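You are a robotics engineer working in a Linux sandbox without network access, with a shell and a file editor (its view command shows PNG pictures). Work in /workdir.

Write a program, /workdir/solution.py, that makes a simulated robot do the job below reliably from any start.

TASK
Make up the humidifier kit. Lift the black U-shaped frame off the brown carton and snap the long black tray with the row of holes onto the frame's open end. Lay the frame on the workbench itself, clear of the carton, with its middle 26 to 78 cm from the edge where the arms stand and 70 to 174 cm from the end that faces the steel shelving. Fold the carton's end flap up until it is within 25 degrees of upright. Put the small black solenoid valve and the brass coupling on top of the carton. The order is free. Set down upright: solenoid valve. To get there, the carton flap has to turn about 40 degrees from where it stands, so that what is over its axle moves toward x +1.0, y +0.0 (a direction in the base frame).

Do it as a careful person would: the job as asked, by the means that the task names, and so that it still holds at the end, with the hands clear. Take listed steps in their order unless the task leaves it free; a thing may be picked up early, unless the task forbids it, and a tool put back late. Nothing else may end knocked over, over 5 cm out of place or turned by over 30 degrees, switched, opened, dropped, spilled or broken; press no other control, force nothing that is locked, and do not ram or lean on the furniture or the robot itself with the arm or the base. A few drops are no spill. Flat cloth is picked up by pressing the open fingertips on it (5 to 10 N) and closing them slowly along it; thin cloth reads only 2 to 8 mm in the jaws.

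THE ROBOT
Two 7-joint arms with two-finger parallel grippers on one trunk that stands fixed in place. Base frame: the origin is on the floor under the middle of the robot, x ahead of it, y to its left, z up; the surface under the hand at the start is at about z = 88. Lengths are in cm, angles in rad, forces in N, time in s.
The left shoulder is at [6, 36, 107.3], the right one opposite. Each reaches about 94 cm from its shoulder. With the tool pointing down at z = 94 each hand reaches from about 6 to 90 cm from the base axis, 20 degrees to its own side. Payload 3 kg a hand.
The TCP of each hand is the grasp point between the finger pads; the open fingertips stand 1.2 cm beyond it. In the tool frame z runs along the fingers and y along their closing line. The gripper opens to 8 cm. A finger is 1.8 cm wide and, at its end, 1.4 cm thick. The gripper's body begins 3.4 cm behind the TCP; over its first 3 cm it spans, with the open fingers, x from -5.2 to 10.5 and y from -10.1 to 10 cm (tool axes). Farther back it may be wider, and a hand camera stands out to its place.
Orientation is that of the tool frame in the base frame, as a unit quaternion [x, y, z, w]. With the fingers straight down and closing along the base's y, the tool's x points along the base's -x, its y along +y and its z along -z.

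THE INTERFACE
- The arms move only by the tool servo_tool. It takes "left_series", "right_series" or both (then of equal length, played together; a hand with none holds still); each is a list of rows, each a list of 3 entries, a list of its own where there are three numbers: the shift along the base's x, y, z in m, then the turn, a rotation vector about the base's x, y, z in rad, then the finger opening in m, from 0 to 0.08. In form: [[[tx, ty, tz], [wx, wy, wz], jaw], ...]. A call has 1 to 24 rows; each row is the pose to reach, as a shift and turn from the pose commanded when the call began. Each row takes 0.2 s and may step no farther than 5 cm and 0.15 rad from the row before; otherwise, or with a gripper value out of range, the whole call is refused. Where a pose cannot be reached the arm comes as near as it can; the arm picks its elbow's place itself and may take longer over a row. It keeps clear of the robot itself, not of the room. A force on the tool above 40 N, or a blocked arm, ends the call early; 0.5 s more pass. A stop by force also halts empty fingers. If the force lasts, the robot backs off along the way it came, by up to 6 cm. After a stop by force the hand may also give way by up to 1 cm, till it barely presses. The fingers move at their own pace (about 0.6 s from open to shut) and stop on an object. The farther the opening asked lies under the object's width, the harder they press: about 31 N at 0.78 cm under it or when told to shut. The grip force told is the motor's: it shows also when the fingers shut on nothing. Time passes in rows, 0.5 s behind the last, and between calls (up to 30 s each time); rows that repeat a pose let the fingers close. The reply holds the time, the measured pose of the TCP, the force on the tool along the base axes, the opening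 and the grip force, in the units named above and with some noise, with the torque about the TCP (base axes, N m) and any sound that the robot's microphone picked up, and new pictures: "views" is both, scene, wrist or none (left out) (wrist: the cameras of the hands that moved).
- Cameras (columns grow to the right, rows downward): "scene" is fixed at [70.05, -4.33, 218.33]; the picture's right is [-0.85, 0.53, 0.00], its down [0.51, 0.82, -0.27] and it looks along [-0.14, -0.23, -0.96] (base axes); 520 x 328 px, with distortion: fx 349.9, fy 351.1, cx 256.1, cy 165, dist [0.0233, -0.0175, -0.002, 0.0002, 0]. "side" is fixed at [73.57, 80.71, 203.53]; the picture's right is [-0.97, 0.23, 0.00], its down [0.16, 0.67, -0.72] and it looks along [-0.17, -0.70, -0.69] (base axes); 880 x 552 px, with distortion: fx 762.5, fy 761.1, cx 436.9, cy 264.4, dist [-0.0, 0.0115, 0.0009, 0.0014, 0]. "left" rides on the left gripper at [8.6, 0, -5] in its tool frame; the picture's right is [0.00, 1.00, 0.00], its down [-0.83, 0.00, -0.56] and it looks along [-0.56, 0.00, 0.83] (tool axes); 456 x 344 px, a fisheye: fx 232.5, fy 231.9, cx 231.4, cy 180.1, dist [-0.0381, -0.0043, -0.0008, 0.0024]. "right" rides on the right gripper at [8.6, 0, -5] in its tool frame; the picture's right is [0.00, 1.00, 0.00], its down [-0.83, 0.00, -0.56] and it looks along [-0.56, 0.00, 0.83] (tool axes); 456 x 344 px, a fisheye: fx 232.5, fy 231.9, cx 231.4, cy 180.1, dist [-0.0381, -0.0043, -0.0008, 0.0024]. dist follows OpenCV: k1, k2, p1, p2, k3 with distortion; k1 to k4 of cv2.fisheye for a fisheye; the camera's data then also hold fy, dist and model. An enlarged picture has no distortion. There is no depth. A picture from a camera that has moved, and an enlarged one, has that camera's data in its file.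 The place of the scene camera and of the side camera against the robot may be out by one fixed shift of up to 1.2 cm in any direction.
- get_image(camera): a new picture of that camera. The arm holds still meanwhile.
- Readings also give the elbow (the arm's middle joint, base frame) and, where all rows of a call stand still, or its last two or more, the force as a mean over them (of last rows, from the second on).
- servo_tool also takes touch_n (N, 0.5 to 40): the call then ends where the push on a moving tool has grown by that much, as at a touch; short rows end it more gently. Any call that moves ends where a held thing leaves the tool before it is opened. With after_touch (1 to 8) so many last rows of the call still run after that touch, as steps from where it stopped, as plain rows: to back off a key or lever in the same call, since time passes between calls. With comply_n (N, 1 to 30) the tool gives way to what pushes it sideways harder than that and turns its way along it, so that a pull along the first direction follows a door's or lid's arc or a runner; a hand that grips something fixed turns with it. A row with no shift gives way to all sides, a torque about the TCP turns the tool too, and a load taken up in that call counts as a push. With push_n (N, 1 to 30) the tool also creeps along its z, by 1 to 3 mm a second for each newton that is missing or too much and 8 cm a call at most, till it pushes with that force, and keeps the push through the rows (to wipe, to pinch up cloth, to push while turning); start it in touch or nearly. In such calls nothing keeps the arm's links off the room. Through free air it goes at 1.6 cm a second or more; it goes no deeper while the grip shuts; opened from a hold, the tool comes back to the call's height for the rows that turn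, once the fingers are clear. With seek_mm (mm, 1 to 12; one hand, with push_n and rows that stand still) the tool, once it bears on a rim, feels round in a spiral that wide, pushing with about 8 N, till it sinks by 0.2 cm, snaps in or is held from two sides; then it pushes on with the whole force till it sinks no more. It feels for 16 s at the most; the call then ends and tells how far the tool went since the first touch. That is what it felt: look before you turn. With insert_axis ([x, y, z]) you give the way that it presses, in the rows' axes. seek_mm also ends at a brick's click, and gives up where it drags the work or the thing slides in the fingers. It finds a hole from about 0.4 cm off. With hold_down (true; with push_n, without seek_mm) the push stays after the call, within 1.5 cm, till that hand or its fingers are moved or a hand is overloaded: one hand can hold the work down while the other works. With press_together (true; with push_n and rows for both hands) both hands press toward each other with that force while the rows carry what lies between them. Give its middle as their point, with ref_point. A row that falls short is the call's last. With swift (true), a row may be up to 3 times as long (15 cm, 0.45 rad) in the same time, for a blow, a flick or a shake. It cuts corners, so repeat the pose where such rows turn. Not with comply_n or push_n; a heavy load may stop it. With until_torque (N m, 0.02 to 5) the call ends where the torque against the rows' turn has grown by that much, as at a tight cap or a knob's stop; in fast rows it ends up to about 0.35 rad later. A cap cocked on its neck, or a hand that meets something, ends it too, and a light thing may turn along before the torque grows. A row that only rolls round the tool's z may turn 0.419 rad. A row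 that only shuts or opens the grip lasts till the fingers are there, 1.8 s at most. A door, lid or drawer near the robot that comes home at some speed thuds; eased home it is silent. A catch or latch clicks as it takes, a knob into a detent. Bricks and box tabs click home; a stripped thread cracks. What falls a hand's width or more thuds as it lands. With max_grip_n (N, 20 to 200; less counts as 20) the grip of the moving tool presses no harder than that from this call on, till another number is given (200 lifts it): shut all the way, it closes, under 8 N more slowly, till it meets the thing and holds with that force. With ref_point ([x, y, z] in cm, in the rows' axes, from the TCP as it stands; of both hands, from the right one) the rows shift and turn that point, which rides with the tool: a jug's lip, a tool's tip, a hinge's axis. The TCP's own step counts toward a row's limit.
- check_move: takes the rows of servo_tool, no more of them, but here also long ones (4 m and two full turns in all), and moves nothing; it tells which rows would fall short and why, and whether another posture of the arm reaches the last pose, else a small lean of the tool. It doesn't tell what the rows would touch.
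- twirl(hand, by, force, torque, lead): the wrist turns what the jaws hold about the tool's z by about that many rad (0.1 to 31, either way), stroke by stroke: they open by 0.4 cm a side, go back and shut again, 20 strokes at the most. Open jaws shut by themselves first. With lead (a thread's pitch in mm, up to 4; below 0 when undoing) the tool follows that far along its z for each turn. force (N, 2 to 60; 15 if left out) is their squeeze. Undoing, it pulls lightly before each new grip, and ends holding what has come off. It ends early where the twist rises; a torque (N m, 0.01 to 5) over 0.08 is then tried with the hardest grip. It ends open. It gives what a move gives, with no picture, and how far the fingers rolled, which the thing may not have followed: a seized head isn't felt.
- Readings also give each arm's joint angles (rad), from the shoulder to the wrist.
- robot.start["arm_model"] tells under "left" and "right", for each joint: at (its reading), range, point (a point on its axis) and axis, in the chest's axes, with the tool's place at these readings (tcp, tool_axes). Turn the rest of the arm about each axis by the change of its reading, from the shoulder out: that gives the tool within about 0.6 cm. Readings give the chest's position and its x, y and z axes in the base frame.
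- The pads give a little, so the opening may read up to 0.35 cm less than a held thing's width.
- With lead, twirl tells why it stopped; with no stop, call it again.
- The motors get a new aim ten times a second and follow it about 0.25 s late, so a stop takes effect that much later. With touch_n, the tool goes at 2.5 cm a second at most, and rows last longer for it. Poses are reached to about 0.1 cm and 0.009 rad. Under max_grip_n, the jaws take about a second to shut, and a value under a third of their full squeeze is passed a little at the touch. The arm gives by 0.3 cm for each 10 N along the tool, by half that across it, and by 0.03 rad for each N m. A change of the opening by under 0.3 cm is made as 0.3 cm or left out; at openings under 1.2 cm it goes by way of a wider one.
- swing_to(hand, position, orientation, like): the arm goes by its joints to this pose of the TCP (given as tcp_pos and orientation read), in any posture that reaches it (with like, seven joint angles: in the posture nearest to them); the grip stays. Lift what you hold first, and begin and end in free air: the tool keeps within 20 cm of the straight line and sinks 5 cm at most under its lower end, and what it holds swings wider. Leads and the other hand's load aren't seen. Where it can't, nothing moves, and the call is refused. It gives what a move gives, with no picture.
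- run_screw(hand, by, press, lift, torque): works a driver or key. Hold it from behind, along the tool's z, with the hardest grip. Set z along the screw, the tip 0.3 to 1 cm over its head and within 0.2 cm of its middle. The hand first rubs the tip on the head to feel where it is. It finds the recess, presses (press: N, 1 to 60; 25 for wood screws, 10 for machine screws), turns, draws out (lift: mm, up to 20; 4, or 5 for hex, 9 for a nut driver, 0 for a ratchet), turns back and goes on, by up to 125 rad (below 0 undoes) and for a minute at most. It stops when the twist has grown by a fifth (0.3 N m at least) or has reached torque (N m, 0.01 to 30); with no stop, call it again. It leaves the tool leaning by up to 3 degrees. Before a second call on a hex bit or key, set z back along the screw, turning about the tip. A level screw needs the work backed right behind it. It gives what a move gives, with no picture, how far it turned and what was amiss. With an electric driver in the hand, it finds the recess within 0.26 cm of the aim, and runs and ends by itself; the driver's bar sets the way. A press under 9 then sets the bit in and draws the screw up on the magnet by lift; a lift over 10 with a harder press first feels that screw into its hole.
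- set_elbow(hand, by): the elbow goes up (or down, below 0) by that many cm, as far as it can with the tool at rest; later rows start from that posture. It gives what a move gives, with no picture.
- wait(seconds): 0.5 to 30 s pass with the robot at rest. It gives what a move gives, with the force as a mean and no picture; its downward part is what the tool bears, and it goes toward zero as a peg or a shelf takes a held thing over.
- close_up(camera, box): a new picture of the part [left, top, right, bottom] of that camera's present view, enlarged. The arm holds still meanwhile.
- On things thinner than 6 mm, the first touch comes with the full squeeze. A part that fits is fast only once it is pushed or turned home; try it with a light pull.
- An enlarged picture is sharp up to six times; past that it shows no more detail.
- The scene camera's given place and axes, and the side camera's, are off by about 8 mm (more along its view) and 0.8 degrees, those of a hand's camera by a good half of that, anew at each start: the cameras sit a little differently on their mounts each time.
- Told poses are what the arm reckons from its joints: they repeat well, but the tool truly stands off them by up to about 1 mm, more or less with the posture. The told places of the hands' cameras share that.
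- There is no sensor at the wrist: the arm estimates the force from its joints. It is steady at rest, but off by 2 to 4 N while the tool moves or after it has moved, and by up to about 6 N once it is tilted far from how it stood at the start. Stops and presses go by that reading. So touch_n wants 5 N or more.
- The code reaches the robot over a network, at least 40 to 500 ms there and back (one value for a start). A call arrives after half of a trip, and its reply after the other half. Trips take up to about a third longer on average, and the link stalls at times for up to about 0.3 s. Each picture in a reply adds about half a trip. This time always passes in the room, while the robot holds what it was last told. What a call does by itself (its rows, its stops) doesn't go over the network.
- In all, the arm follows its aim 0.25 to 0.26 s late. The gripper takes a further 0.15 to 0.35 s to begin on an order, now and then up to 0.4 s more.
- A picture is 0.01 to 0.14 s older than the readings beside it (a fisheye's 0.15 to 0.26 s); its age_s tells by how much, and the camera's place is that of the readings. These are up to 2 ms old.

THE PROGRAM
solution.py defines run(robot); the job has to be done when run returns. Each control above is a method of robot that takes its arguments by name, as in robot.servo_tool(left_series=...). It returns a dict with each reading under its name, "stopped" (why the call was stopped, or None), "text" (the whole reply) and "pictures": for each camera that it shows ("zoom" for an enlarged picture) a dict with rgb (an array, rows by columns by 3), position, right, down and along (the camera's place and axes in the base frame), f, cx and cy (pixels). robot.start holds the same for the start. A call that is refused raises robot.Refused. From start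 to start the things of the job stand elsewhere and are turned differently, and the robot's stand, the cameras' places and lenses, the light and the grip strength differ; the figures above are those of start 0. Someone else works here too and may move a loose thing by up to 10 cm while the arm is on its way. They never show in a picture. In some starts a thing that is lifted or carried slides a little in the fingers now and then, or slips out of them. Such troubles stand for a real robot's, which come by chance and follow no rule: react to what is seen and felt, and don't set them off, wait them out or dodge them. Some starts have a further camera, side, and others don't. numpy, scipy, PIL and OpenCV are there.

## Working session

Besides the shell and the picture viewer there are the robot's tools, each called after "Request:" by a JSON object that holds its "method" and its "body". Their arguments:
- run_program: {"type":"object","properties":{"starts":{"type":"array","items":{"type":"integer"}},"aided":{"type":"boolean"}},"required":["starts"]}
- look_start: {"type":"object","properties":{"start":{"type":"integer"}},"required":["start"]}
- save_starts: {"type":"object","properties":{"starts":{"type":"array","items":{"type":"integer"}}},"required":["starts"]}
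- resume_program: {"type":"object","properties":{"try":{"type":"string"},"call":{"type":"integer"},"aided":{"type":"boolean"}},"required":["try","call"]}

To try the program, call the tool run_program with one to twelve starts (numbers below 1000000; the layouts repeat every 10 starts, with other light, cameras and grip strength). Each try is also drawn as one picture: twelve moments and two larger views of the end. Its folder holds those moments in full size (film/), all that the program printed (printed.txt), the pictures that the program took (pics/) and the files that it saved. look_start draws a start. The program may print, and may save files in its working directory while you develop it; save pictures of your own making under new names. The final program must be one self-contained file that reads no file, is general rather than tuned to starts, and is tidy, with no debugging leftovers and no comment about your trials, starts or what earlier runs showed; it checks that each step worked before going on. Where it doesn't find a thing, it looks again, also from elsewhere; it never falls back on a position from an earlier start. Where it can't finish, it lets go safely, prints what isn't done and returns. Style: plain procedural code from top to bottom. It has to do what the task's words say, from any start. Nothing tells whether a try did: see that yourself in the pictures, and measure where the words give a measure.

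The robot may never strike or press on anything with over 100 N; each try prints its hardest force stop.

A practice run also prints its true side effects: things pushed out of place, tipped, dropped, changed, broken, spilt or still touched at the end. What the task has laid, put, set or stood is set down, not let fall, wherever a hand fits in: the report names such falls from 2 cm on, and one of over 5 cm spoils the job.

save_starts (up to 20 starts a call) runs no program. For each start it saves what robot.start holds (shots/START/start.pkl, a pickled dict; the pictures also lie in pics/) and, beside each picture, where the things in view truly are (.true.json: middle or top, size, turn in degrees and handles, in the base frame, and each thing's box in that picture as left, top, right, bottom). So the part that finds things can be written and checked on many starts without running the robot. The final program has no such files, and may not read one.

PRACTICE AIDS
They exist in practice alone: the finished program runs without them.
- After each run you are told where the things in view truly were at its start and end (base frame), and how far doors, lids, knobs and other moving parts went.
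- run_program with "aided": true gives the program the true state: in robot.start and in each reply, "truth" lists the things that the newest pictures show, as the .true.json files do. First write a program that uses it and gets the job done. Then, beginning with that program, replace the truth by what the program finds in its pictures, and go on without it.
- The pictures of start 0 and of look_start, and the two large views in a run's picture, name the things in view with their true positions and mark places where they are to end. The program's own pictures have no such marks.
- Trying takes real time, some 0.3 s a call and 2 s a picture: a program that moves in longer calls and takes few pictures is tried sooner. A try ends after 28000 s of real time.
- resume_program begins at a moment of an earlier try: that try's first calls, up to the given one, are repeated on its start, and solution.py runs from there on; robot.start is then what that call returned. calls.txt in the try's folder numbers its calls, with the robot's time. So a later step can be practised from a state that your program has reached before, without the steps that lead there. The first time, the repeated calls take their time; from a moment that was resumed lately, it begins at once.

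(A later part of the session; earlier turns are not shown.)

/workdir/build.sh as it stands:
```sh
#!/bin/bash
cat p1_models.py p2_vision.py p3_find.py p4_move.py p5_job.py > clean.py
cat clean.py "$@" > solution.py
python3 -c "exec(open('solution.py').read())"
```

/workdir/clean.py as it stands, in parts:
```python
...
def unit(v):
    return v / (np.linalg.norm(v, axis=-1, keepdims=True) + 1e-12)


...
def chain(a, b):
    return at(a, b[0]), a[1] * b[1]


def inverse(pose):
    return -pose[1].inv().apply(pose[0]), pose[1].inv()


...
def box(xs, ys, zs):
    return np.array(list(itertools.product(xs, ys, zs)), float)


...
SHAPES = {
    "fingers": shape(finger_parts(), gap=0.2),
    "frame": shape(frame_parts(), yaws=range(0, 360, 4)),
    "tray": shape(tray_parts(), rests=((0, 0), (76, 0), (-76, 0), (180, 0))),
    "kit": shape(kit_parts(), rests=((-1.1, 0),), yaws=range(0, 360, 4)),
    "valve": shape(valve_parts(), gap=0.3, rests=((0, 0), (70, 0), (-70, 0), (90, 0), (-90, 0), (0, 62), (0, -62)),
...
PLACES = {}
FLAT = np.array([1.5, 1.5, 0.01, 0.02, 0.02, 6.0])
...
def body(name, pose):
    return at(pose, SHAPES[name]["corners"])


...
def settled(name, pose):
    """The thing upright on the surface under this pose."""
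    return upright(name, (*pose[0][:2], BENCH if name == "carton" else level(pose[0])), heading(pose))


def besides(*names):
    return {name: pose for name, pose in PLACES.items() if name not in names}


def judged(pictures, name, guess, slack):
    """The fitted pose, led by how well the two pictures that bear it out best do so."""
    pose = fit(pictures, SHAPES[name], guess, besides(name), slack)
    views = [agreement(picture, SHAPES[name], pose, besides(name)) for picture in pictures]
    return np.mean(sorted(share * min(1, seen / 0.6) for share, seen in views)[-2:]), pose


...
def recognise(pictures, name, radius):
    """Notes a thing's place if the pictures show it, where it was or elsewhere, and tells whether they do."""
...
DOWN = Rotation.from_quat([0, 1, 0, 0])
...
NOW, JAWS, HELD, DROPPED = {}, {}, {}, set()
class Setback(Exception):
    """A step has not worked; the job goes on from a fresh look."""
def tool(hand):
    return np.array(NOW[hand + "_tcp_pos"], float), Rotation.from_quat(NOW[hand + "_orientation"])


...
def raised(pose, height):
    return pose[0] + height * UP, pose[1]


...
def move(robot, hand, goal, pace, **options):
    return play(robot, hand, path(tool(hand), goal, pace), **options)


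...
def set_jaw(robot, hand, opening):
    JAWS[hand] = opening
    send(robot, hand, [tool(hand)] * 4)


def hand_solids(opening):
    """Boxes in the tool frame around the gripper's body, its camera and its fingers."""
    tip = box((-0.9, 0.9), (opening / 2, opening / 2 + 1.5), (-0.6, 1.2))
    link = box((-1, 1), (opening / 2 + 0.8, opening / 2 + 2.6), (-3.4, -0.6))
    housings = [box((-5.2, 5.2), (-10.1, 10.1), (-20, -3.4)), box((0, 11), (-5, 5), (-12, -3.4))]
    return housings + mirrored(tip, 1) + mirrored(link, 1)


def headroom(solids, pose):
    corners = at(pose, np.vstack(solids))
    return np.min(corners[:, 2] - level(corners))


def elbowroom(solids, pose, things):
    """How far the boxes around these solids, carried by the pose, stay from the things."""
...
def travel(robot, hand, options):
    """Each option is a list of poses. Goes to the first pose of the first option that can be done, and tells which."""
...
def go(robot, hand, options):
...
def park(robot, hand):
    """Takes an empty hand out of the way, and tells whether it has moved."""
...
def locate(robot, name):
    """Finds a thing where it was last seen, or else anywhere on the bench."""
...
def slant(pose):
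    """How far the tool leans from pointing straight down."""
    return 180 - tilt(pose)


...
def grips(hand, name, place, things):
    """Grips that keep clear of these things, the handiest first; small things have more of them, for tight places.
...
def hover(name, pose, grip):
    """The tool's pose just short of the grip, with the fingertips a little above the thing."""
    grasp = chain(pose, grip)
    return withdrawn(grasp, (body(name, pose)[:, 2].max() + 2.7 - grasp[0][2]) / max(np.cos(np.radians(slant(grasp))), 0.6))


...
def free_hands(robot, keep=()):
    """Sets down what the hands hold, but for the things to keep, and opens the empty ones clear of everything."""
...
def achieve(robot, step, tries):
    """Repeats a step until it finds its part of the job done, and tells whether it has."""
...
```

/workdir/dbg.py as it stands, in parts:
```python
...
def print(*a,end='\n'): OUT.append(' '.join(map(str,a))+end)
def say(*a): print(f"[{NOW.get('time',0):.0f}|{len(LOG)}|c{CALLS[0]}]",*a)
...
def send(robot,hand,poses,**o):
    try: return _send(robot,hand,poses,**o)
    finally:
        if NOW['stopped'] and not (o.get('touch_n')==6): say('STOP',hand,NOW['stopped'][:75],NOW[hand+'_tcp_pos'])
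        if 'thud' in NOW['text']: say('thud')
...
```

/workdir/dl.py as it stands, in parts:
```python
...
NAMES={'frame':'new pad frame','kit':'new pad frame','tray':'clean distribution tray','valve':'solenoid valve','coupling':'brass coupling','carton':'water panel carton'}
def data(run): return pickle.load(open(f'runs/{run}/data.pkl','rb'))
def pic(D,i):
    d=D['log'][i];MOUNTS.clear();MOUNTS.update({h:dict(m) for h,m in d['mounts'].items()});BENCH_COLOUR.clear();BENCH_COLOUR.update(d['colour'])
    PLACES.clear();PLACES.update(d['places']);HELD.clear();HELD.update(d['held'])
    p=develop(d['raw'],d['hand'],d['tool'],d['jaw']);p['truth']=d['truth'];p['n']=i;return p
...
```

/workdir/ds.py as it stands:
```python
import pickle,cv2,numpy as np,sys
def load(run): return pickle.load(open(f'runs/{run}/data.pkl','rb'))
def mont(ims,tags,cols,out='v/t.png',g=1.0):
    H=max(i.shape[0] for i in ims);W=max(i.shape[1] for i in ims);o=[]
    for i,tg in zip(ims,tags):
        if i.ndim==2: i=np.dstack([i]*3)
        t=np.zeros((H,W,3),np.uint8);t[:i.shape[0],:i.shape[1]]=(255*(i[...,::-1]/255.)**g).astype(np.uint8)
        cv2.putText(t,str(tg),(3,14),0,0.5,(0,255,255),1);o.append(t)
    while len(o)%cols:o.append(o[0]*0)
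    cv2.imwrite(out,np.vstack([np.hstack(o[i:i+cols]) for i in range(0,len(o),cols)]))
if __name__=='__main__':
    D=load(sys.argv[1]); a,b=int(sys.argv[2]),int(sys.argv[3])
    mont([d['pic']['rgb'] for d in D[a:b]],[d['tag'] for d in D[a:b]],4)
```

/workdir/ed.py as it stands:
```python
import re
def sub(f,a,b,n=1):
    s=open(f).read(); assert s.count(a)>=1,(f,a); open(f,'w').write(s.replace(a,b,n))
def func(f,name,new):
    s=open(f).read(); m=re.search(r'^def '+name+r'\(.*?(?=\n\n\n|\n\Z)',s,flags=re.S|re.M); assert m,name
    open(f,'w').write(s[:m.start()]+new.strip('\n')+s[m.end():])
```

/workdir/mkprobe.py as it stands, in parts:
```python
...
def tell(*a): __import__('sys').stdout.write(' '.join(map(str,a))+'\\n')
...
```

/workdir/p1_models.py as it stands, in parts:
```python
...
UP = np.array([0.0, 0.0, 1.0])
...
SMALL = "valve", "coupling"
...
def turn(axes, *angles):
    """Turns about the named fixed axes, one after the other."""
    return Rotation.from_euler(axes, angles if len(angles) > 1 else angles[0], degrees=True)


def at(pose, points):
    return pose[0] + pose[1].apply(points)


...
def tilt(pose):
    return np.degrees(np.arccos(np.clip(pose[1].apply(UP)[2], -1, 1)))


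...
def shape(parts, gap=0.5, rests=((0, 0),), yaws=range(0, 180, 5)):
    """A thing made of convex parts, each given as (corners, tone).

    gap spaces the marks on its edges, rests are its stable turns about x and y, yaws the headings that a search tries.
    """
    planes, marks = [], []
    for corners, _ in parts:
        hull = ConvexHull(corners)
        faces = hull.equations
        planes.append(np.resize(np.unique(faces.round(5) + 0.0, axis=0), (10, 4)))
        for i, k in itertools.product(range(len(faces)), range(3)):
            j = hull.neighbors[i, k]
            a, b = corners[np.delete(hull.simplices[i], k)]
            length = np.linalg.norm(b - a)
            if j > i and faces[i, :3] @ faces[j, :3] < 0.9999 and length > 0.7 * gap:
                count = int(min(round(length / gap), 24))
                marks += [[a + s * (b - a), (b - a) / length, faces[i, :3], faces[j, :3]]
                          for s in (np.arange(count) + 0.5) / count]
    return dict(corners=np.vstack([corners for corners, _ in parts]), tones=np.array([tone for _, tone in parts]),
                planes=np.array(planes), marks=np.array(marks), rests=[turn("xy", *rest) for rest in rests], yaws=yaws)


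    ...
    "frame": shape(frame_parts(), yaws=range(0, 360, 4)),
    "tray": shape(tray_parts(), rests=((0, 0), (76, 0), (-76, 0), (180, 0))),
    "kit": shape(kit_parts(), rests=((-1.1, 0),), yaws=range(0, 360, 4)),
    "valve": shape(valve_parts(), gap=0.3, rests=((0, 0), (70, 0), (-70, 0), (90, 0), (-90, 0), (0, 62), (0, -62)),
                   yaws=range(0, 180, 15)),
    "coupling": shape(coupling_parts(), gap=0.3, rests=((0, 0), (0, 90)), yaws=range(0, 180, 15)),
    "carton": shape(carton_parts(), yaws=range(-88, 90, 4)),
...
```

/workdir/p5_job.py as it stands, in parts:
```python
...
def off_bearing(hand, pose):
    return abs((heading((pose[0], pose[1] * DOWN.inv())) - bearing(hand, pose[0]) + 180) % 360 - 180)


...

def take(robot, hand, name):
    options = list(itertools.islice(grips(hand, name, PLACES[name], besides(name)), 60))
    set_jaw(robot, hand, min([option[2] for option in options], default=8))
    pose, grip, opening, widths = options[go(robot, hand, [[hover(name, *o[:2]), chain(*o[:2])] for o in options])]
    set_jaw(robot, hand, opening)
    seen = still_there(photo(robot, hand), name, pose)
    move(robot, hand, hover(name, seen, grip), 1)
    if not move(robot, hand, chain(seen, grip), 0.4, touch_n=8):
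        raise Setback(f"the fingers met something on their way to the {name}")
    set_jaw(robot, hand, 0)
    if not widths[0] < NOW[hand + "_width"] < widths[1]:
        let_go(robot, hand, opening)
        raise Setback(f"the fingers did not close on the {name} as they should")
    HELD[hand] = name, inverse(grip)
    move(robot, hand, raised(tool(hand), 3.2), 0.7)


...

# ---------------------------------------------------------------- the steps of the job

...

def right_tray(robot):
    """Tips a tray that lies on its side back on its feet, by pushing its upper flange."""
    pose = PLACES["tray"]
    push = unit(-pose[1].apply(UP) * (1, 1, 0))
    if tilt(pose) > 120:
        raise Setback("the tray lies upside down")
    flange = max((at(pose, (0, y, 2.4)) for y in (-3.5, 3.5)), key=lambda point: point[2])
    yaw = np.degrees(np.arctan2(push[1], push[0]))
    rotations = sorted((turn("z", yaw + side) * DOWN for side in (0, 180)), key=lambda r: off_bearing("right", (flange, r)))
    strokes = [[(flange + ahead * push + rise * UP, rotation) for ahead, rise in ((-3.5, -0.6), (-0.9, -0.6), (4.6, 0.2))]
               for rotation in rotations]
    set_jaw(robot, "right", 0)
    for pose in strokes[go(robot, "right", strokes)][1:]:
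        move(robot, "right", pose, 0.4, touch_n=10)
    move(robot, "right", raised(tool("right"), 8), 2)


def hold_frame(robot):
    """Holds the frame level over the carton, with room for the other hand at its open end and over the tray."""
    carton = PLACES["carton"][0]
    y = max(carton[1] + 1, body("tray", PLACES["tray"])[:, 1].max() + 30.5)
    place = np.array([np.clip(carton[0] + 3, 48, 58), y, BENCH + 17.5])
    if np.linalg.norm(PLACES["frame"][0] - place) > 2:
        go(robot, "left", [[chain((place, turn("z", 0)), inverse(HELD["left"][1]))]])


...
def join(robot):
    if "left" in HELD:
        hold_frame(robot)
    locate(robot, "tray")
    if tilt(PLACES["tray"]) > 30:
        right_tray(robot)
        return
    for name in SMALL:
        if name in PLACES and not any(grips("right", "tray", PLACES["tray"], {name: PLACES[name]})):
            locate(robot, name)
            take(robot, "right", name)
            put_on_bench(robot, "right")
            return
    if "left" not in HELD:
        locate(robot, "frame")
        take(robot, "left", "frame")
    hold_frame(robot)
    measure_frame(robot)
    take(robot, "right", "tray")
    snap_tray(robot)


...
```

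View /tmp/a.png

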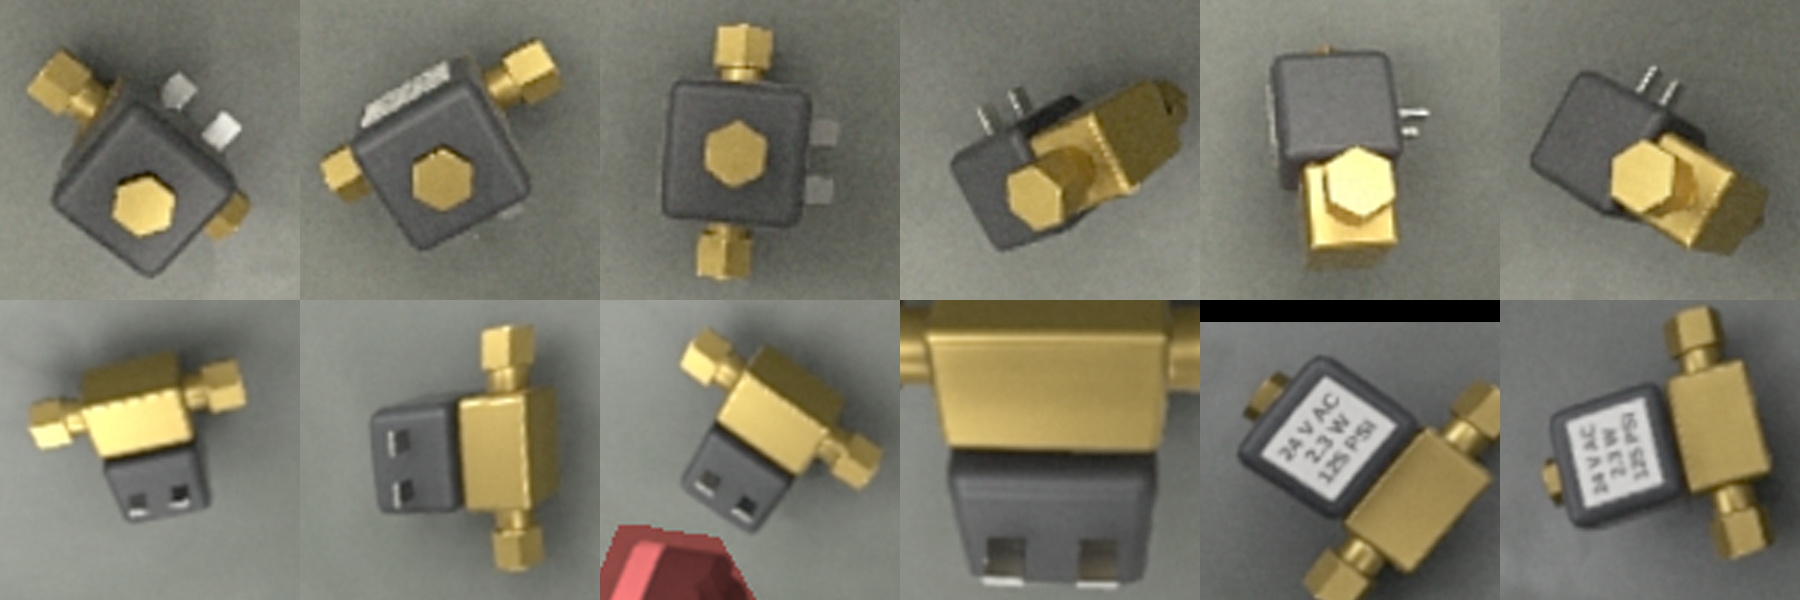

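```bash
cd /workdir && cat > t34.py <<'EOF'
from dl import *
pts=np.vstack([SHAPES['valve']['corners'],box((-0.95,0.95),(2.5,),(4.3,4.4))])
h=ConvexHull(pts);eq=np.unique(h.equations.round(3)+0.,axis=0)
for cz in (2.5,2.9,3.3):
    c=np.array([0,0,cz]);out=[]
    for e in eq:
        n=e[:3];on=pts[np.abs(pts@n+e[3])<0.02];d=-(c@n+e[3]);q=c+d*n
        u=unit(np.cross(n,[.3,.5,.8]));v=np.cross(n,u)
        try: H=ConvexHull(np.c_[(on-q)@u,(on-q)@v])
        except Exception: continue
        m=(-H.equations[:,2]).min()
        if m>0 and n[0]>-.01: out.append((round(np.degrees(np.arccos(-n[2]))),round(np.degrees(np.arctan2(n[1],n[0]))),round(float(np.degrees(np.arctan2(m,d))),1)))
    print(cz,sorted(set(out)))
EOF
python3 t34.py
```

```text
2.5 [(0, 0, 20.8), (70, 90, 35.6), (77, -90, 5.9), (90, -90, 7.6), (102, 40, 1.6), (118, 0, 19.6), (138, 90, 10.8), (180, 0, 9.0)]
2.9 [(0, 0, 18.1), (70, 90, 32.6), (90, -90, 21.8), (102, 40, 7.3), (118, 0, 23.0), (138, 90, 10.0), (148, -90, 0.1), (148, 90, 0.1), (159, -30, 0.1), (159, 30, 0.1), (180, 0, 10.1)]
3.3 [(0, 0, 16.1), (70, 90, 29.9), (90, -90, 33.7), (102, 40, 9.6), (106, -30, 0.7), (106, 30, 0.7), (118, 0, 24.9), (138, 90, 5.1), (147, 0, 4.0), (148, -90, 4.9), (148, 90, 4.9), (159, -30, 1.6), (159, 30, 1.6), (180, 0, 11.7)]
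```

```bash
cd /workdir && cat > e33.py <<'EOF'
from ed import sub, func
sub('p1_models.py','rests=[turn("xy", *rest) for rest in rests]','rests=[turn("zx", *rest) for rest in rests]')
sub('p1_models.py','rests are its stable turns about x and y, yaws','rests are its stable turns about z and x, yaws')
sub('p1_models.py','rests=((0, 0), (76, 0), (-76, 0), (180, 0))','rests=((0, 0), (0, 76), (0, -76), (0, 180))')
sub('p1_models.py','rests=((-1.1, 0),)','rests=((0, -1.1),)')
sub('p1_models.py','''rests=((0, 0), (70, 0), (-70, 0), (90, 0), (-90, 0), (0, 62), (0, -62)),
                   yaws=range(0, 180, 15)),''','''yaws=range(0, 360, 15),
                   rests=((0, 0), (0, 70), (0, 90), (50, 102), (-50, 102), (90, 117), (0, 138), (0, 180))),''')
sub('p1_models.py','rests=((0, 0), (0, 90)), yaws','rests=((0, 0), (90, 90)), yaws')
s=open('p5_job.py').read()
a=s.index('def right_tray(robot):');b=s.index('def hold_frame(')
s=s[:a]+s[b:]
a=s.index('# ---------------------------------------------------------------- the steps of the job')
s=s[:a]+'''def topple(robot, hand, name):
    """Tips a thing that no grip can right, by pushing its top with the side of the shut fingers, if there is room."""
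    place, rotation = PLACES[name]
    corners, across = body(name, PLACES[name]), unit(rotation.apply([0, 1, 0]) * (1, 1, 0))
    top = corners[corners[:, 2] > corners[:, 2].max() - 0.5].mean(0)
    toward_feet, away = sorted((across, -across), key=lambda push: push @ rotation.apply(UP))
    strokes = []
    for push, side in itertools.product([toward_feet, away] if name in SMALL else [toward_feet], (0, 180)):
        wrist = turn("z", np.degrees(np.arctan2(push[1], push[0])) + side) * DOWN
        room = elbowroom([SHAPES[name]["corners"]], (place + 4 * push, rotation), besides(name))
        if room > 0 and off_bearing(hand, (top, wrist)) <= 90:
            strokes.append([(top + ahead * push + rise * UP, wrist) for ahead, rise in ((-4.5, -0.6), (-0.9, -0.6), (4.6, 0.2))])
    set_jaw(robot, hand, 0)
    chosen = travel(robot, hand, strokes)
    if chosen is not None:
        for pose in strokes[chosen][1:]:
            move(robot, hand, pose, 0.4, touch_n=10)
        move(robot, hand, raised(tool(hand), 8), 2)
    return chosen is not None


'''+s[a:]
open('p5_job.py','w').write(s)
sub('p5_job.py','''    if tilt(PLACES["tray"]) > 30:
        right_tray(robot)
        return
''','''    if tilt(PLACES["tray"]) > 30:
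        if tilt(PLACES["tray"]) > 120 or not topple(robot, "right", "tray"):
            raise Setback("the tray cannot be put back on its feet")
        return
''')
sub('p5_job.py','''    take(robot, hand, name)
    if tilt(PLACES[name]) > most_tilt and''','''    if tilt(PLACES[name]) > max(most_tilt, 97) and topple(robot, hand, name):
        return False
    take(robot, hand, name)
    if tilt(PLACES[name]) > most_tilt and''')
EOF
python3 e33.py && ./build.sh && cat > t35.py <<'EOF'
from dl import *
import multiprocessing as mp,glob,os
def job(a):
    run,k=a;D=data(run);e=D['ev'][k];ps=[dict(pic(D,i),aim=m) for i,m in zip(e[3],e[4])]
    PLACES.clear();PLACES.update(e[5]);t=ps[-1]['truth'].get(NAMES['valve']) or ps[0]['truth'].get(NAMES['valve']);t0=time.process_time()
    r=recognise(ps,'valve',e[2])
    if not r: return f"{run} {e[3][0]} r{e[2]} none truth {t and (t['centre'],t['tilt'])}"
    P=PLACES['valve'];s=judged(ps,'valve',P,FLAT/9)[0]
    err=np.linalg.norm(at(P,(0,0,2.95))-t['centre']) if t else -1
    return f"{run} {e[3][0]} r{e[2]} {s:.2f} tilt {tilt(P):.0f}/{t and t['tilt']} err {err:.1f} {time.process_time()-t0:.0f}s"
if __name__=='__main__':
    jobs=[]
    for run,n in [(a.split(':')[0],int(a.split(':')[1])) for a in sys.argv[1:]]:
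        D=data(run);jobs+=[(run,k) for k,e in enumerate(D['ev']) if e[:2]==('recognise','valve')][:n]
    with mp.Pool(os.cpu_count()) as P:
        for l in P.imap(job,jobs): print(l)
EOF
nproc; OMP_NUM_THREADS=1 python3 t35.py 033_start52:9 031_start40:2 030_start40:6 030_start57:4 030_start55:5 030_start42:4 030_start44:1 030_start58:1 030_start37:1 030_start54:1
```

```text
2
033_start52 0 r13 0.81 tilt 0/0 err 0.4 0s
033_start52 3 r13 0.89 tilt 117/117 err 0.4 7s
033_start52 6 r34 0.95 tilt 117/117 err 0.5 12s
033_start52 10 r13 0.84 tilt 117/117 err 0.4 7s
033_start52 13 r34 0.61 tilt 102/117 err 111.5 13s
033_start52 17 r13 none truth ([59.6, -63.6, 90.5], 117)
033_start52 20 r13 none truth ([59.6, -63.6, 90.5], 117)
033_start52 23 r34 0.94 tilt 117/117 err 0.4 11s
033_start52 27 r13 0.83 tilt 117/117 err 0.4 7s
031_start40 0 r13 0.89 tilt 93/90 err 0.3 7s
031_start40 4 r13 0.77 tilt 90/90 err 0.5 7s
030_start40 6 r34 0.89 tilt 0/0 err 0.4 13s
030_start40 31 r13 0.79 tilt 0/0 err 0.5 0s
030_start40 35 r13 0.82 tilt 90/90 err 0.5 8s
030_start40 39 r13 0.72 tilt 90/90 err 0.5 8s
030_start40 43 r13 0.73 tilt 90/90 err 0.5 8s
030_start40 47 r13 0.74 tilt 90/90 err 0.5 8s
030_start57 6 r34 0.85 tilt 0/0 err 0.5 13s
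030_start57 31 r13 0.81 tilt 0/0 err 0.4 0s
030_start57 35 r13 0.85 tilt 0/0 err 0.4 7s
030_start57 39 r13 0.84 tilt 70/70 err 0.2 7s
030_start55 6 r34 0.78 tilt 0/0 err 0.6 13s
030_start55 21 r13 0.73 tilt 0/0 err 0.4 0s
030_start55 28 r13 0.83 tilt 0/0 err 0.4 7s
030_start55 45 r13 0.85 tilt 0/0 err 0.5 0s
030_start55 49 r13 0.80 tilt 70/70 err 0.3 8s
030_start42 6 r34 0.82 tilt 0/0 err 0.6 14s
030_start42 31 r13 0.76 tilt 0/0 err 0.4 0s
030_start42 35 r13 0.74 tilt 0/0 err 0.4 0s
030_start42 39 r13 0.82 tilt 0/0 err 0.4 8s
030_start44 6 r34 0.88 tilt 0/0 err 0.6 13s
030_start58 6 r34 0.90 tilt 0/0 err 0.4 13s
030_start37 6 r34 0.91 tilt 0/0 err 0.5 13s
030_start54 6 r34 0.90 tilt 0/0 err 0.6 13s
```

```bash
cd /workdir && cat >> dbg.py <<'EOF'
_topple=topple
def topple(robot,hand,name):
    r=_topple(robot,hand,name);say('topple',name,r);return r
EOF
cat > e14.py <<'EOF'
def truth(robot):
    send(robot,'right',[tool('right')]*2,views='both');t=NOW['truth'];t={o['name']:o for o in (t['things'] if isinstance(t,dict) else t)}.get('solenoid valve')
    return t and (t['centre'],t['tilt'])
def probe(robot):
  rng=np.random.default_rng(SEED)
  for k in range(9):
    try:
        free_hands(robot);locate(robot,'valve');os=[o for o in grips('right','valve',PLACES['valve'],besides('valve')) if o[2]>6 and o[3][1]<4 and 35<slant(o[1])<55][:8]
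        if not os: tell('stuck');break
        set_jaw(robot,'right',7);o=os[go(robot,'right',[[hover('valve',*o[:2]),chain(*o[:2])] for o in os])]
        move(robot,'right',chain(*o[:2]),.5);set_jaw(robot,'right',0);HELD['right']='valve',inverse(o[1]);move(robot,'right',raised(tool('right'),3.2),.7)
        gs=[]
        while len(gs)<10:
            r=turn('xyz',rng.uniform(-35,35),rng.uniform(-60,60),rng.uniform(-80,80))*DOWN;g=(np.array([rng.uniform(45,72),rng.uniform(-50,-26),100]),r)
            g=raised(g,rng.uniform(3.2,5)-headroom(hand_solids(7)+[body('valve',HELD['right'][1])],g))
            if tilt(chain(g,HELD['right'][1]))>80: gs.append([g])
        go(robot,'right',gs);HELD.clear();set_jaw(robot,'right',8);PLACES['valve']=settled('valve',tool('right'));DROPPED.add('valve')
        move(robot,'right',raised(tool('right'),8),3);park(robot,'right');a=truth(robot)
    except Exception as e: a=repr(e)
    say('=== dropped',a);t=NOW['time']
    tell(a,'->',achieve(robot,put_valve,8),truth(robot),round(NOW['time']-t))
SEED=1
EOF
python3 mkprobe.py 029_start52 31 e14.py
```

```text
(no output)
```

Request:
{"method": "resume_program", "body": {"try": "029_start52", "call": 178, "aided": true}}

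```text
start 52: the program ran to its end; ended at 1183 s after 504 calls; force stops 0; side effects: none; picture: runs/034_start52/film.png
truly, at the start (base frame, cm): new pad frame middle [48.0, -4.8, 95.8], turned 180.0 degrees; grey workbench top [77.0, -35.0, 88.0], turned -90.0 degrees; carton flap middle [26.1, -2.0, 89.7], turned to 45.0 degrees (shut 0.0, open 170.0); brass coupling middle [36.0, -64.9, 89.4], turned -34.0 degrees; water panel carton middle [45.1, -2.0, 90.5], turned 0.0 degrees; solenoid valve middle [54.9, -47.7, 90.9], turned -19.0 degrees; clean distribution tray middle [50.0, -35.0, 90.5], turned 0.0 degrees
truly, at the end (base frame, cm): new pad frame middle [80.3, -0.1, 91.2], turned -180.0 degrees; grey workbench top [77.0, -35.0, 88.0], turned -90.0 degrees; carton flap middle [27.4, -1.9, 90.3], turned to 18.7 degrees (shut 0.0, open 170.0); brass coupling middle [36.0, -64.9, 89.4], turned -34.0 degrees; water panel carton middle [45.6, -2.0, 90.5], turned 0.0 degrees; solenoid valve middle [53.4, 3.5, 95.9], turned -60.0 degrees; tuck tongue middle [27.5, -1.9, 92.7], turned to 0.1 degrees (shut 0.0, open 95.0); clean distribution tray middle [80.4, -17.7, 91.6], turned 0.0 degrees; ink pad middle [60.4, 48.5, 88.6], turned -90.0 degrees; rubber stamp middle [64.0, 60.0, 91.9], turned -86.0 degrees; cleaning cloth middle [40.5, 70.4, 88.3], its own corners [[26.1, 83.5, 88.3], [27.5, 56.7, 88.6], [54.7, 57.8, 88.1], [54.0, 84.4, 88.3]], 96% lying open; ink pad lid middle [67.8, 48.5, 88.2], turned to 180.0 degrees (shut 0.0, open 180.0)
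truly, parts that move: carton flap turns from 0 (shut) to 170 (open) degrees: 45 at the start, 18.5 to 45 on the way, 18.7 at the end; ink pad lid turns from 0 (shut) to 180 (open) degrees: 180 at the start, 180 to 180 on the way, 180 at the end; tuck tongue turns from 0 (shut) to 95 (open) degrees: 0.3 at the start, 0.1 to 0.3 on the way, 0.1 at the end
([59.2, -37.7, 89.7], 70) -> True ([53.3, 3.5, 95.9], 0) 70
Setback('the valve slipped out of the hand') -> True ([53.4, 3.4, 95.9], 0) 70
Setback('the valve slipped out of the hand') -> True ([53.4, 3.5, 95.9], 0) 72
Setback('the valve slipped out of the hand') -> True ([53.4, 3.6, 95.9], 0) 68
Setback('the valve slipped out of the hand') -> True ([53.3, 3.5, 95.9], 0) 68
Setback('the valve slipped out of the hand') -> True ([53.4, 3.4, 95.9], 0) 69
Setback('the valve slipped out of the hand') -> True ([53.4, 3.5, 95.9], 0) 71
Setback('the valve slipped out of the hand') -> True ([53.4, 3.6, 95.9], 0) 69
Setback('the valve slipped out of the hand') -> True ([53.4, 3.5, 95.9], 0) 67
```

```bash
cd /workdir && head -34 runs/034_start52/log.txt | cut -c1-200
```

```text
[309|3|c11] rec valve 13 True 0.79 [54.82, -48.11, 88.0] [0.0, -0.0, 160.1] err[-0.08, -0.41, 0.05] y-19.0 t0 0s
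[328|3|c20] thud
[334|3|c24] === dropped ([59.2, -37.7, 89.7], 70)
[349|6|c33] rec valve 13 True [0.79, 0.66, 0.52, 0.8] [56.4, -38.83, 88.9] [70.0, -0.0, 110.1] err[-0.19, -0.18, 0.21] y-71.0 t70 8s
[364|7|c38] hover valve 0.69 [-0.02, 0.02, 0.0]  err[-0.21, -0.17, 0.21] y-71.0 t70
[372|7|c42] took valve w 3.19 g 50.1 slant 40 lean 30
[384|7|c47] down False -0.02 w 3.19
[388|7|c49] set valve [53.11, 3.32, 93.0] [0.0, 0.0, 120.0]
[403|10|c59] rec valve 13 True 0.92 [53.05, 3.27, 93.0] [0.0, -0.0, 120.2] err[-0.25, -0.23, 0.05] y-60.0 t0 0s
[419|13|c69] rec valve 13 True 0.92 [53.06, 3.27, 93.0] [-0.0, -0.0, 120.1] err[-0.24, -0.23, 0.05] y-60.0 t0 0s
[432|13|c78] === dropped Setback('the valve slipped out of the hand')
[451|16|c88] rec valve 13 True [0.84, 0.84, 0.36, 0.82] [53.1, 3.31, 93.0] [-0.0, 0.0, 119.1] err[-0.2, -0.19, 0.05] y-60.0 t0 8s
[466|17|c93] hover valve 0.75 [-0.01, -0.02, -0.0]  err[-0.2, -0.21, 0.05] y-60.0 t0
[473|17|c97] took valve w 3.19 g 50.4 slant 0 lean 0
[482|17|c102] down True -0.02 w 3.19
[485|17|c104] set valve [53.11, 3.32, 93.0] [0.0, 0.0, 120.0]
[501|20|c114] rec valve 13 True 0.92 [53.05, 3.2, 93.0] [0.0, -0.0, 120.4] err[-0.35, -0.2, 0.05] y-60.0 t0 0s
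[516|23|c124] rec valve 13 True 0.92 [53.04, 3.21, 93.0] [0.0, -0.0, 120.4] err[-0.36, -0.19, 0.05] y-60.0 t0 0s
[531|23|c133] === dropped Setback('the valve slipped out of the hand')
[552|26|c145] rec valve 13 True [0.84, 0.32, 0.29, 0.8] [53.1, 3.24, 93.0] [-0.0, 0.0, 119.4] err[-0.3, -0.16, 0.05] y-60.0 t0 8s
[567|27|c150] hover valve 0.77 [0.0, -0.06, -0.0]  err[-0.3, -0.21, 0.05] y-60.0 t0
[574|27|c154] took valve w 3.19 g 50.3 slant 0 lean 0
[582|27|c159] down False -0.0 w 3.19
[586|27|c161] set valve [53.11, 3.32, 93.0] [0.0, 0.0, 120.0]
[602|30|c171] rec valve 13 True 0.92 [53.12, 3.3, 93.0] [-0.0, 0.0, 120.0] err[-0.28, -0.2, 0.05] y-60.0 t0 0s
[617|33|c181] rec valve 13 True 0.91 [53.12, 3.3, 93.0] [-0.0, -0.0, 120.3] err[-0.28, -0.2, 0.05] y-60.0 t0 0s
[630|33|c190] === dropped Setback('the valve slipped out of the hand')
[649|36|c200] rec valve 13 True [0.82, 0.33, 0.29, 0.78] [53.16, 3.34, 93.0] [-0.0, -0.0, 119.7] err[-0.25, -0.16, 0.05] y-60.0 t0 7s
[663|37|c205] hover valve 0.75 [0.01, -0.05, 0.0]  err[-0.23, -0.2, 0.05] y-60.0 t0
[670|37|c209] took valve w 3.19 g 49.9 slant 0 lean 0
[678|37|c214] down False 0.07 w 3.19
[682|37|c216] set valve [53.11, 3.32, 93.0] [0.0, 0.0, 120.0]
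[697|40|c226] rec valve 13 True 0.9 [53.09, 3.37, 93.0] [0.0, -0.0, 119.8] err[-0.31, -0.23, 0.05] y-60.0 t0 0s
[712|43|c236] rec valve 13 True 0.9 [53.1, 3.36, 93.0] [0.0, -0.0, 120.3] err[-0.3, -0.24, 0.05] y-60.0 t0 0s
```

```bash
cd /workdir && ls && cat build.sh && wc -l p*.py && cat p4_move.py
```

```text
ba.py
build.sh
cal.pkl
clean.py
dbg.py
dl.py
ds.py
dv.py
e1.py
e10.py
e11.py
e12.py
e13.py
e14.py
e2.py
e3.py
e30.py
e31.py
e32.py
e33.py
e4.py
e5.py
e6.py
e7.py
e8.py
e9.py
ed.py
lib.py
meas.py
mkprobe.py
mont.py
p1_models.py
p1_old.py
p2_old.py
p2_vision.py
p3_find.py
p4_move.py
p4_v29.py
p5_job.py
p5_v29.py
pics
ref.pkl
refine.py
rev.py
runs
shots
solution.py
start0
t1.py
t10.py
t11.py
t12.py
t13.py
t14.py
t15.py
t16.py
t17.py
t18.py
t19.py
t2.py
t20.py
t21.py
t22.py
t3.py
t31.py
t32.py
t33.py
t34.py
t35.py
t4.py
t5.py
t6.py
t7.py
t8.py
t9.py
tile.py
v
#!/bin/bash
cat p1_models.py p2_vision.py p3_find.py p4_move.py p5_job.py > clean.py
cat clean.py "$@" > solution.py
python3 -c "exec(open('solution.py').read())"
   167 p1_models.py
   155 p1_old.py
   262 p2_old.py
   260 p2_vision.py
   113 p3_find.py
   239 p4_move.py
   239 p4_v29.py
   409 p5_job.py
   399 p5_v29.py
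  2243 total


# ---------------------------------------------------------------- moving

DOWN = Rotation.from_quat([0, 1, 0, 0])
SHOULDERS = {"left": np.array([6.0, 36.0]), "right": np.array([6.0, -36.0])}
PARKS = {"left": np.array([40.0, 45.0, 122.0]), "right": np.array([40.0, -55.0, 122.0])}
OTHER = {"left": "right", "right": "left"}
NOW, JAWS, HELD, DROPPED = {}, {}, {}, set()


class Setback(Exception):
    """A step has not worked; the job goes on from a fresh look."""


def tool(hand):
    return np.array(NOW[hand + "_tcp_pos"], float), Rotation.from_quat(NOW[hand + "_orientation"])


def bearing(hand, point):
    x, y = point[:2] - SHOULDERS[hand]
    return np.degrees(np.arctan2(y, x))


def farther(hand, pose, distance):
    return pose[0] + distance * unit(np.r_[pose[0][:2] - SHOULDERS[hand], 0]), pose[1]


def raised(pose, height):
    return pose[0] + height * UP, pose[1]


def withdrawn(pose, distance):
    return at(pose, -distance * UP), pose[1]


def path(start, goal, pace):
    """Poses from start to goal. Turns go by way of the neutral heading, which spares the wrist's stops."""
    a, b = ((pose[1] * DOWN.inv()).as_rotvec() for pose in (start, goal))
    count = int(max(np.linalg.norm(goal[0] - start[0]) / pace, np.linalg.norm(b - a) / 0.12)) + 1
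    return [(start[0] + s * (goal[0] - start[0]), Rotation.from_rotvec(a + s * (b - a)) * DOWN)
            for s in np.arange(1, count + 1) / count]


def series(hand, poses):
    place, rotation = tool(hand)
    return {hand + "_series": [[((p - place) / 100).tolist(), (r * rotation.inv()).as_rotvec().tolist(), JAWS[hand] / 100]
                               for p, r in poses]}


def send(robot, hand, poses, **options):
    """Plays up to 24 poses and keeps track of what the hands hold. Tells whether the call ran to its end."""
    NOW.update(robot.servo_tool(**series(hand, poses), **options))
    stop = NOW["stopped"] or ""
    for holder, (name, seat) in list(HELD.items()):
        PLACES[name] = chain(tool(holder), seat)
        if NOW[holder + "_width"] < 1.5 or (holder == hand and "left the tool" in stop):
            del HELD[holder]
            DROPPED.add(name)
            PLACES[name] = settled(name, PLACES[name])
            raise Setback(f"the {name} slipped out of the hand")
    if stop and "touch_n" not in options:
        raise Setback(f"the {hand} arm was stopped")
    return not stop


def play(robot, hand, poses, **options):
    return all(send(robot, hand, poses[i:i + 24], **options) for i in range(0, len(poses), 24))


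def move(robot, hand, goal, pace, **options):
    return play(robot, hand, path(tool(hand), goal, pace), **options)


def nudge(robot, hand, shift):
    place, rotation = tool(hand)
    send(robot, hand, [(place + shift, rotation)] * 2)


def set_jaw(robot, hand, opening):
    JAWS[hand] = opening
    send(robot, hand, [tool(hand)] * 4)


def hand_solids(opening):
    """Boxes in the tool frame around the gripper's body, its camera and its fingers."""
    tip = box((-0.9, 0.9), (opening / 2, opening / 2 + 1.5), (-0.6, 1.2))
    link = box((-1, 1), (opening / 2 + 0.8, opening / 2 + 2.6), (-3.4, -0.6))
    housings = [box((-5.2, 5.2), (-10.1, 10.1), (-20, -3.4)), box((0, 11), (-5, 5), (-12, -3.4))]
    return housings + mirrored(tip, 1) + mirrored(link, 1)


def headroom(solids, pose):
    corners = at(pose, np.vstack(solids))
    return np.min(corners[:, 2] - level(corners))


def elbowroom(solids, pose, things):
    """How far the boxes around these solids, carried by the pose, stay from the things."""
    gaps = [np.inf]
    for name, place in things.items():
        points = at(chain(inverse(pose), place), SHAPES[name]["marks"][:, 0])
        gaps += [np.maximum(solid.min(0) - points, points - solid.max(0)).max(1).min() for solid in solids]
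    return min(gaps)


def in_reach(robot, hand, poses):
    fewer = poses[:-4:len(poses) // 20 + 1] + poses[-4:]
    return "every row is in reach" in robot.check_move(**series(hand, fewer))["text"]


def route(hand, goal):
    """Poses to the goal, over the straight line and clear of all things; None if there is no such way.

    A load is carried low, so that it doesn't fall far if it slips.
    """
    name, seat = HELD.get(hand, (None, None))
    solids = hand_solids(NOW[hand + "_width"]) + ([body(name, seat)] if name else [])
    start, things = tool(hand), besides(name)
    pace, lowest, margin = (2.2, 3.2, 3.0) if name else (3.3, 7.0, 1.9)

    def room(pose):
        return min(headroom(solids, pose), elbowroom(solids, pose, things))

    def free_height(pose):
        floor = BENCH + lowest + pose[0][2] - at(pose, np.vstack(solids))[:, 2].min()
        heights = np.arange(max(floor, min(start[0][2], goal[0][2]) if name else pose[0][2]), BENCH + 45, 0.7)
        return next((z for z in heights if room(raised(pose, z - pose[0][2])) > margin), max(pose[0][2], BENCH + 45))

    if room(goal) < 0.2:
        return None
    line = [start] + path(start, goal, pace)
    apart = np.abs(np.subtract.outer(range(len(line)), range(len(line))))
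    heights = np.array([free_height(pose) for pose in line])
    heights[[0, -1]] = np.maximum(heights[[0, -1]], (start[0][2], goal[0][2]))
    heights = np.max(heights - pace * np.maximum(apart - 1, 0), axis=1)
    over = [raised(pose, z - pose[0][2]) for pose, z in zip(line, heights)]
    legs = ((path(start, over[0], pace), room(start)), (over, margin), (path(over[-1], goal, pace), room(goal)))
    if all(room(pose) > min(least, margin) - 0.6 for poses, least in legs for pose in poses):
        return [pose for poses, _ in legs for pose in poses]
    return None


def unstretch(robot, hand):
    """Draws the hand in if the elbow is nearly straight, where few ways lead on."""
    if NOW[hand + "_joint angles"][3] < 0.7:
        play(robot, hand, route(hand, raised(farther(hand, tool(hand), -8), 2)) or [])


def travel(robot, hand, options):
    """Each option is a list of poses. Goes to the first pose of the first option that can be done, and tells which."""
    unstretch(robot, hand)
    for index, (goal, *onward) in enumerate(options):
        poses = route(hand, goal)
        if poses and in_reach(robot, hand, poses + onward):
            play(robot, hand, poses)
            return index
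    return None


def go(robot, hand, options):
    index = travel(robot, hand, options)
    if index is None and options and park(robot, hand):
        index = travel(robot, hand, options)
    if index is None:
        raise Setback(f"the {hand} hand has no free way")
    return index


def park(robot, hand):
    """Takes an empty hand out of the way, and tells whether it has moved."""
    if hand in HELD or np.linalg.norm(tool(hand)[0] - PARKS[hand]) < 1:
        return False
    if travel(robot, hand, [[(PARKS[hand], DOWN)]]) is None:
        move(robot, hand, raised(tool(hand), max(PARKS[hand][2] - tool(hand)[0][2], 0)), 3)
        NOW.update(robot.swing_to(hand=hand, position=PARKS[hand].tolist(), orientation=DOWN.as_quat().tolist()))
    return True


# ---------------------------------------------------------------- looking

SIGHT = np.array([-0.378, 0.0, 0.926])
SURVEYS = {"left": ((48, -5), (48, 22), (78, 10), (48, 56)), "right": ((45, -30), (72, -25), (72, -60), (45, -62))}
VIEW_DISTANCES = {"frame": 32, "kit": 32, "carton": 32, "tray": 24, "valve": 20, "coupling": 20}


def photo(robot, hand):
    send(robot, hand, [tool(hand)] * 2, views="wrist")
    return develop(NOW["pictures"][hand], hand, tool(hand), NOW[hand + "_width"])


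def aims(lean, yaw, aside=0):
    """Turns of the tool for a view: the wanted one, then ones that reach farther."""
    return [turn("yz", lean - 12 * k, yaw + aside * (1 - 0.2 * k)) * DOWN for k in range(4)]


def look(robot, hand, target, distance, rotations):
    """A list with a picture of the target from the first of these views that is well in reach, or an empty list."""
    views = [(target - rotation.apply(far * SIGHT + LENS_PLACE), rotation)
             for far in (distance, distance + 7) for rotation in rotations]
    if travel(robot, hand, [[view, farther(hand, view, 2)] for view in views]) is None:
        return []
    return [dict(photo(robot, hand), aim=target)]


def survey(robot, hand):
    park(robot, OTHER[hand])
    park(robot, hand)
    return [picture for x, y in SURVEYS[hand] for picture in look(robot, hand, np.array([x, y, BENCH]), 42, aims(22, 0))]


def hand_for(name):
    return "left" if name in ("frame", "kit") or (name in SMALL and PLACES[name][0][1] > 20) else "right"


def inspect(robot, name):
    """Looks at a thing's last known place from three sides, and tells whether it is there or nearby."""
    hand, target = hand_for(name), PLACES[name][0]
    park(robot, OTHER[hand])
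    pictures = [picture for lean, aside in ((8, -55), (8, 55), (22, 0))
                for picture in look(robot, hand, target, VIEW_DISTANCES[name], aims(lean, bearing(hand, target), aside))]
    if len(pictures) < 2 or not recognise(pictures, name, 13):
        return False
    if name == "tray" and tilt(PLACES[name]) < 1:
        PLACES[name] = fit(pictures, SHAPES[name], PLACES[name], besides(name), FLAT, spans=(3, 2.5, 2, 2), learn=True)
    if name == "kit" and not tray_seated(pictures, PLACES["kit"]):
        PLACES["frame"] = PLACES.pop("kit")
        raise Setback("the tray has come off the frame")
    return True


def locate(robot, name):
    """Finds a thing where it was last seen, or else anywhere on the bench."""
    if name in PLACES and inspect(robot, name):
        return
    for hand in ("left", "right") if name in ("frame", "kit", "carton") else ("right", "left"):
        if hand not in HELD and recognise(survey(robot, hand), name, 34) and inspect(robot, name):
            return
    raise Setback(f"the {name} is not to be seen")
```

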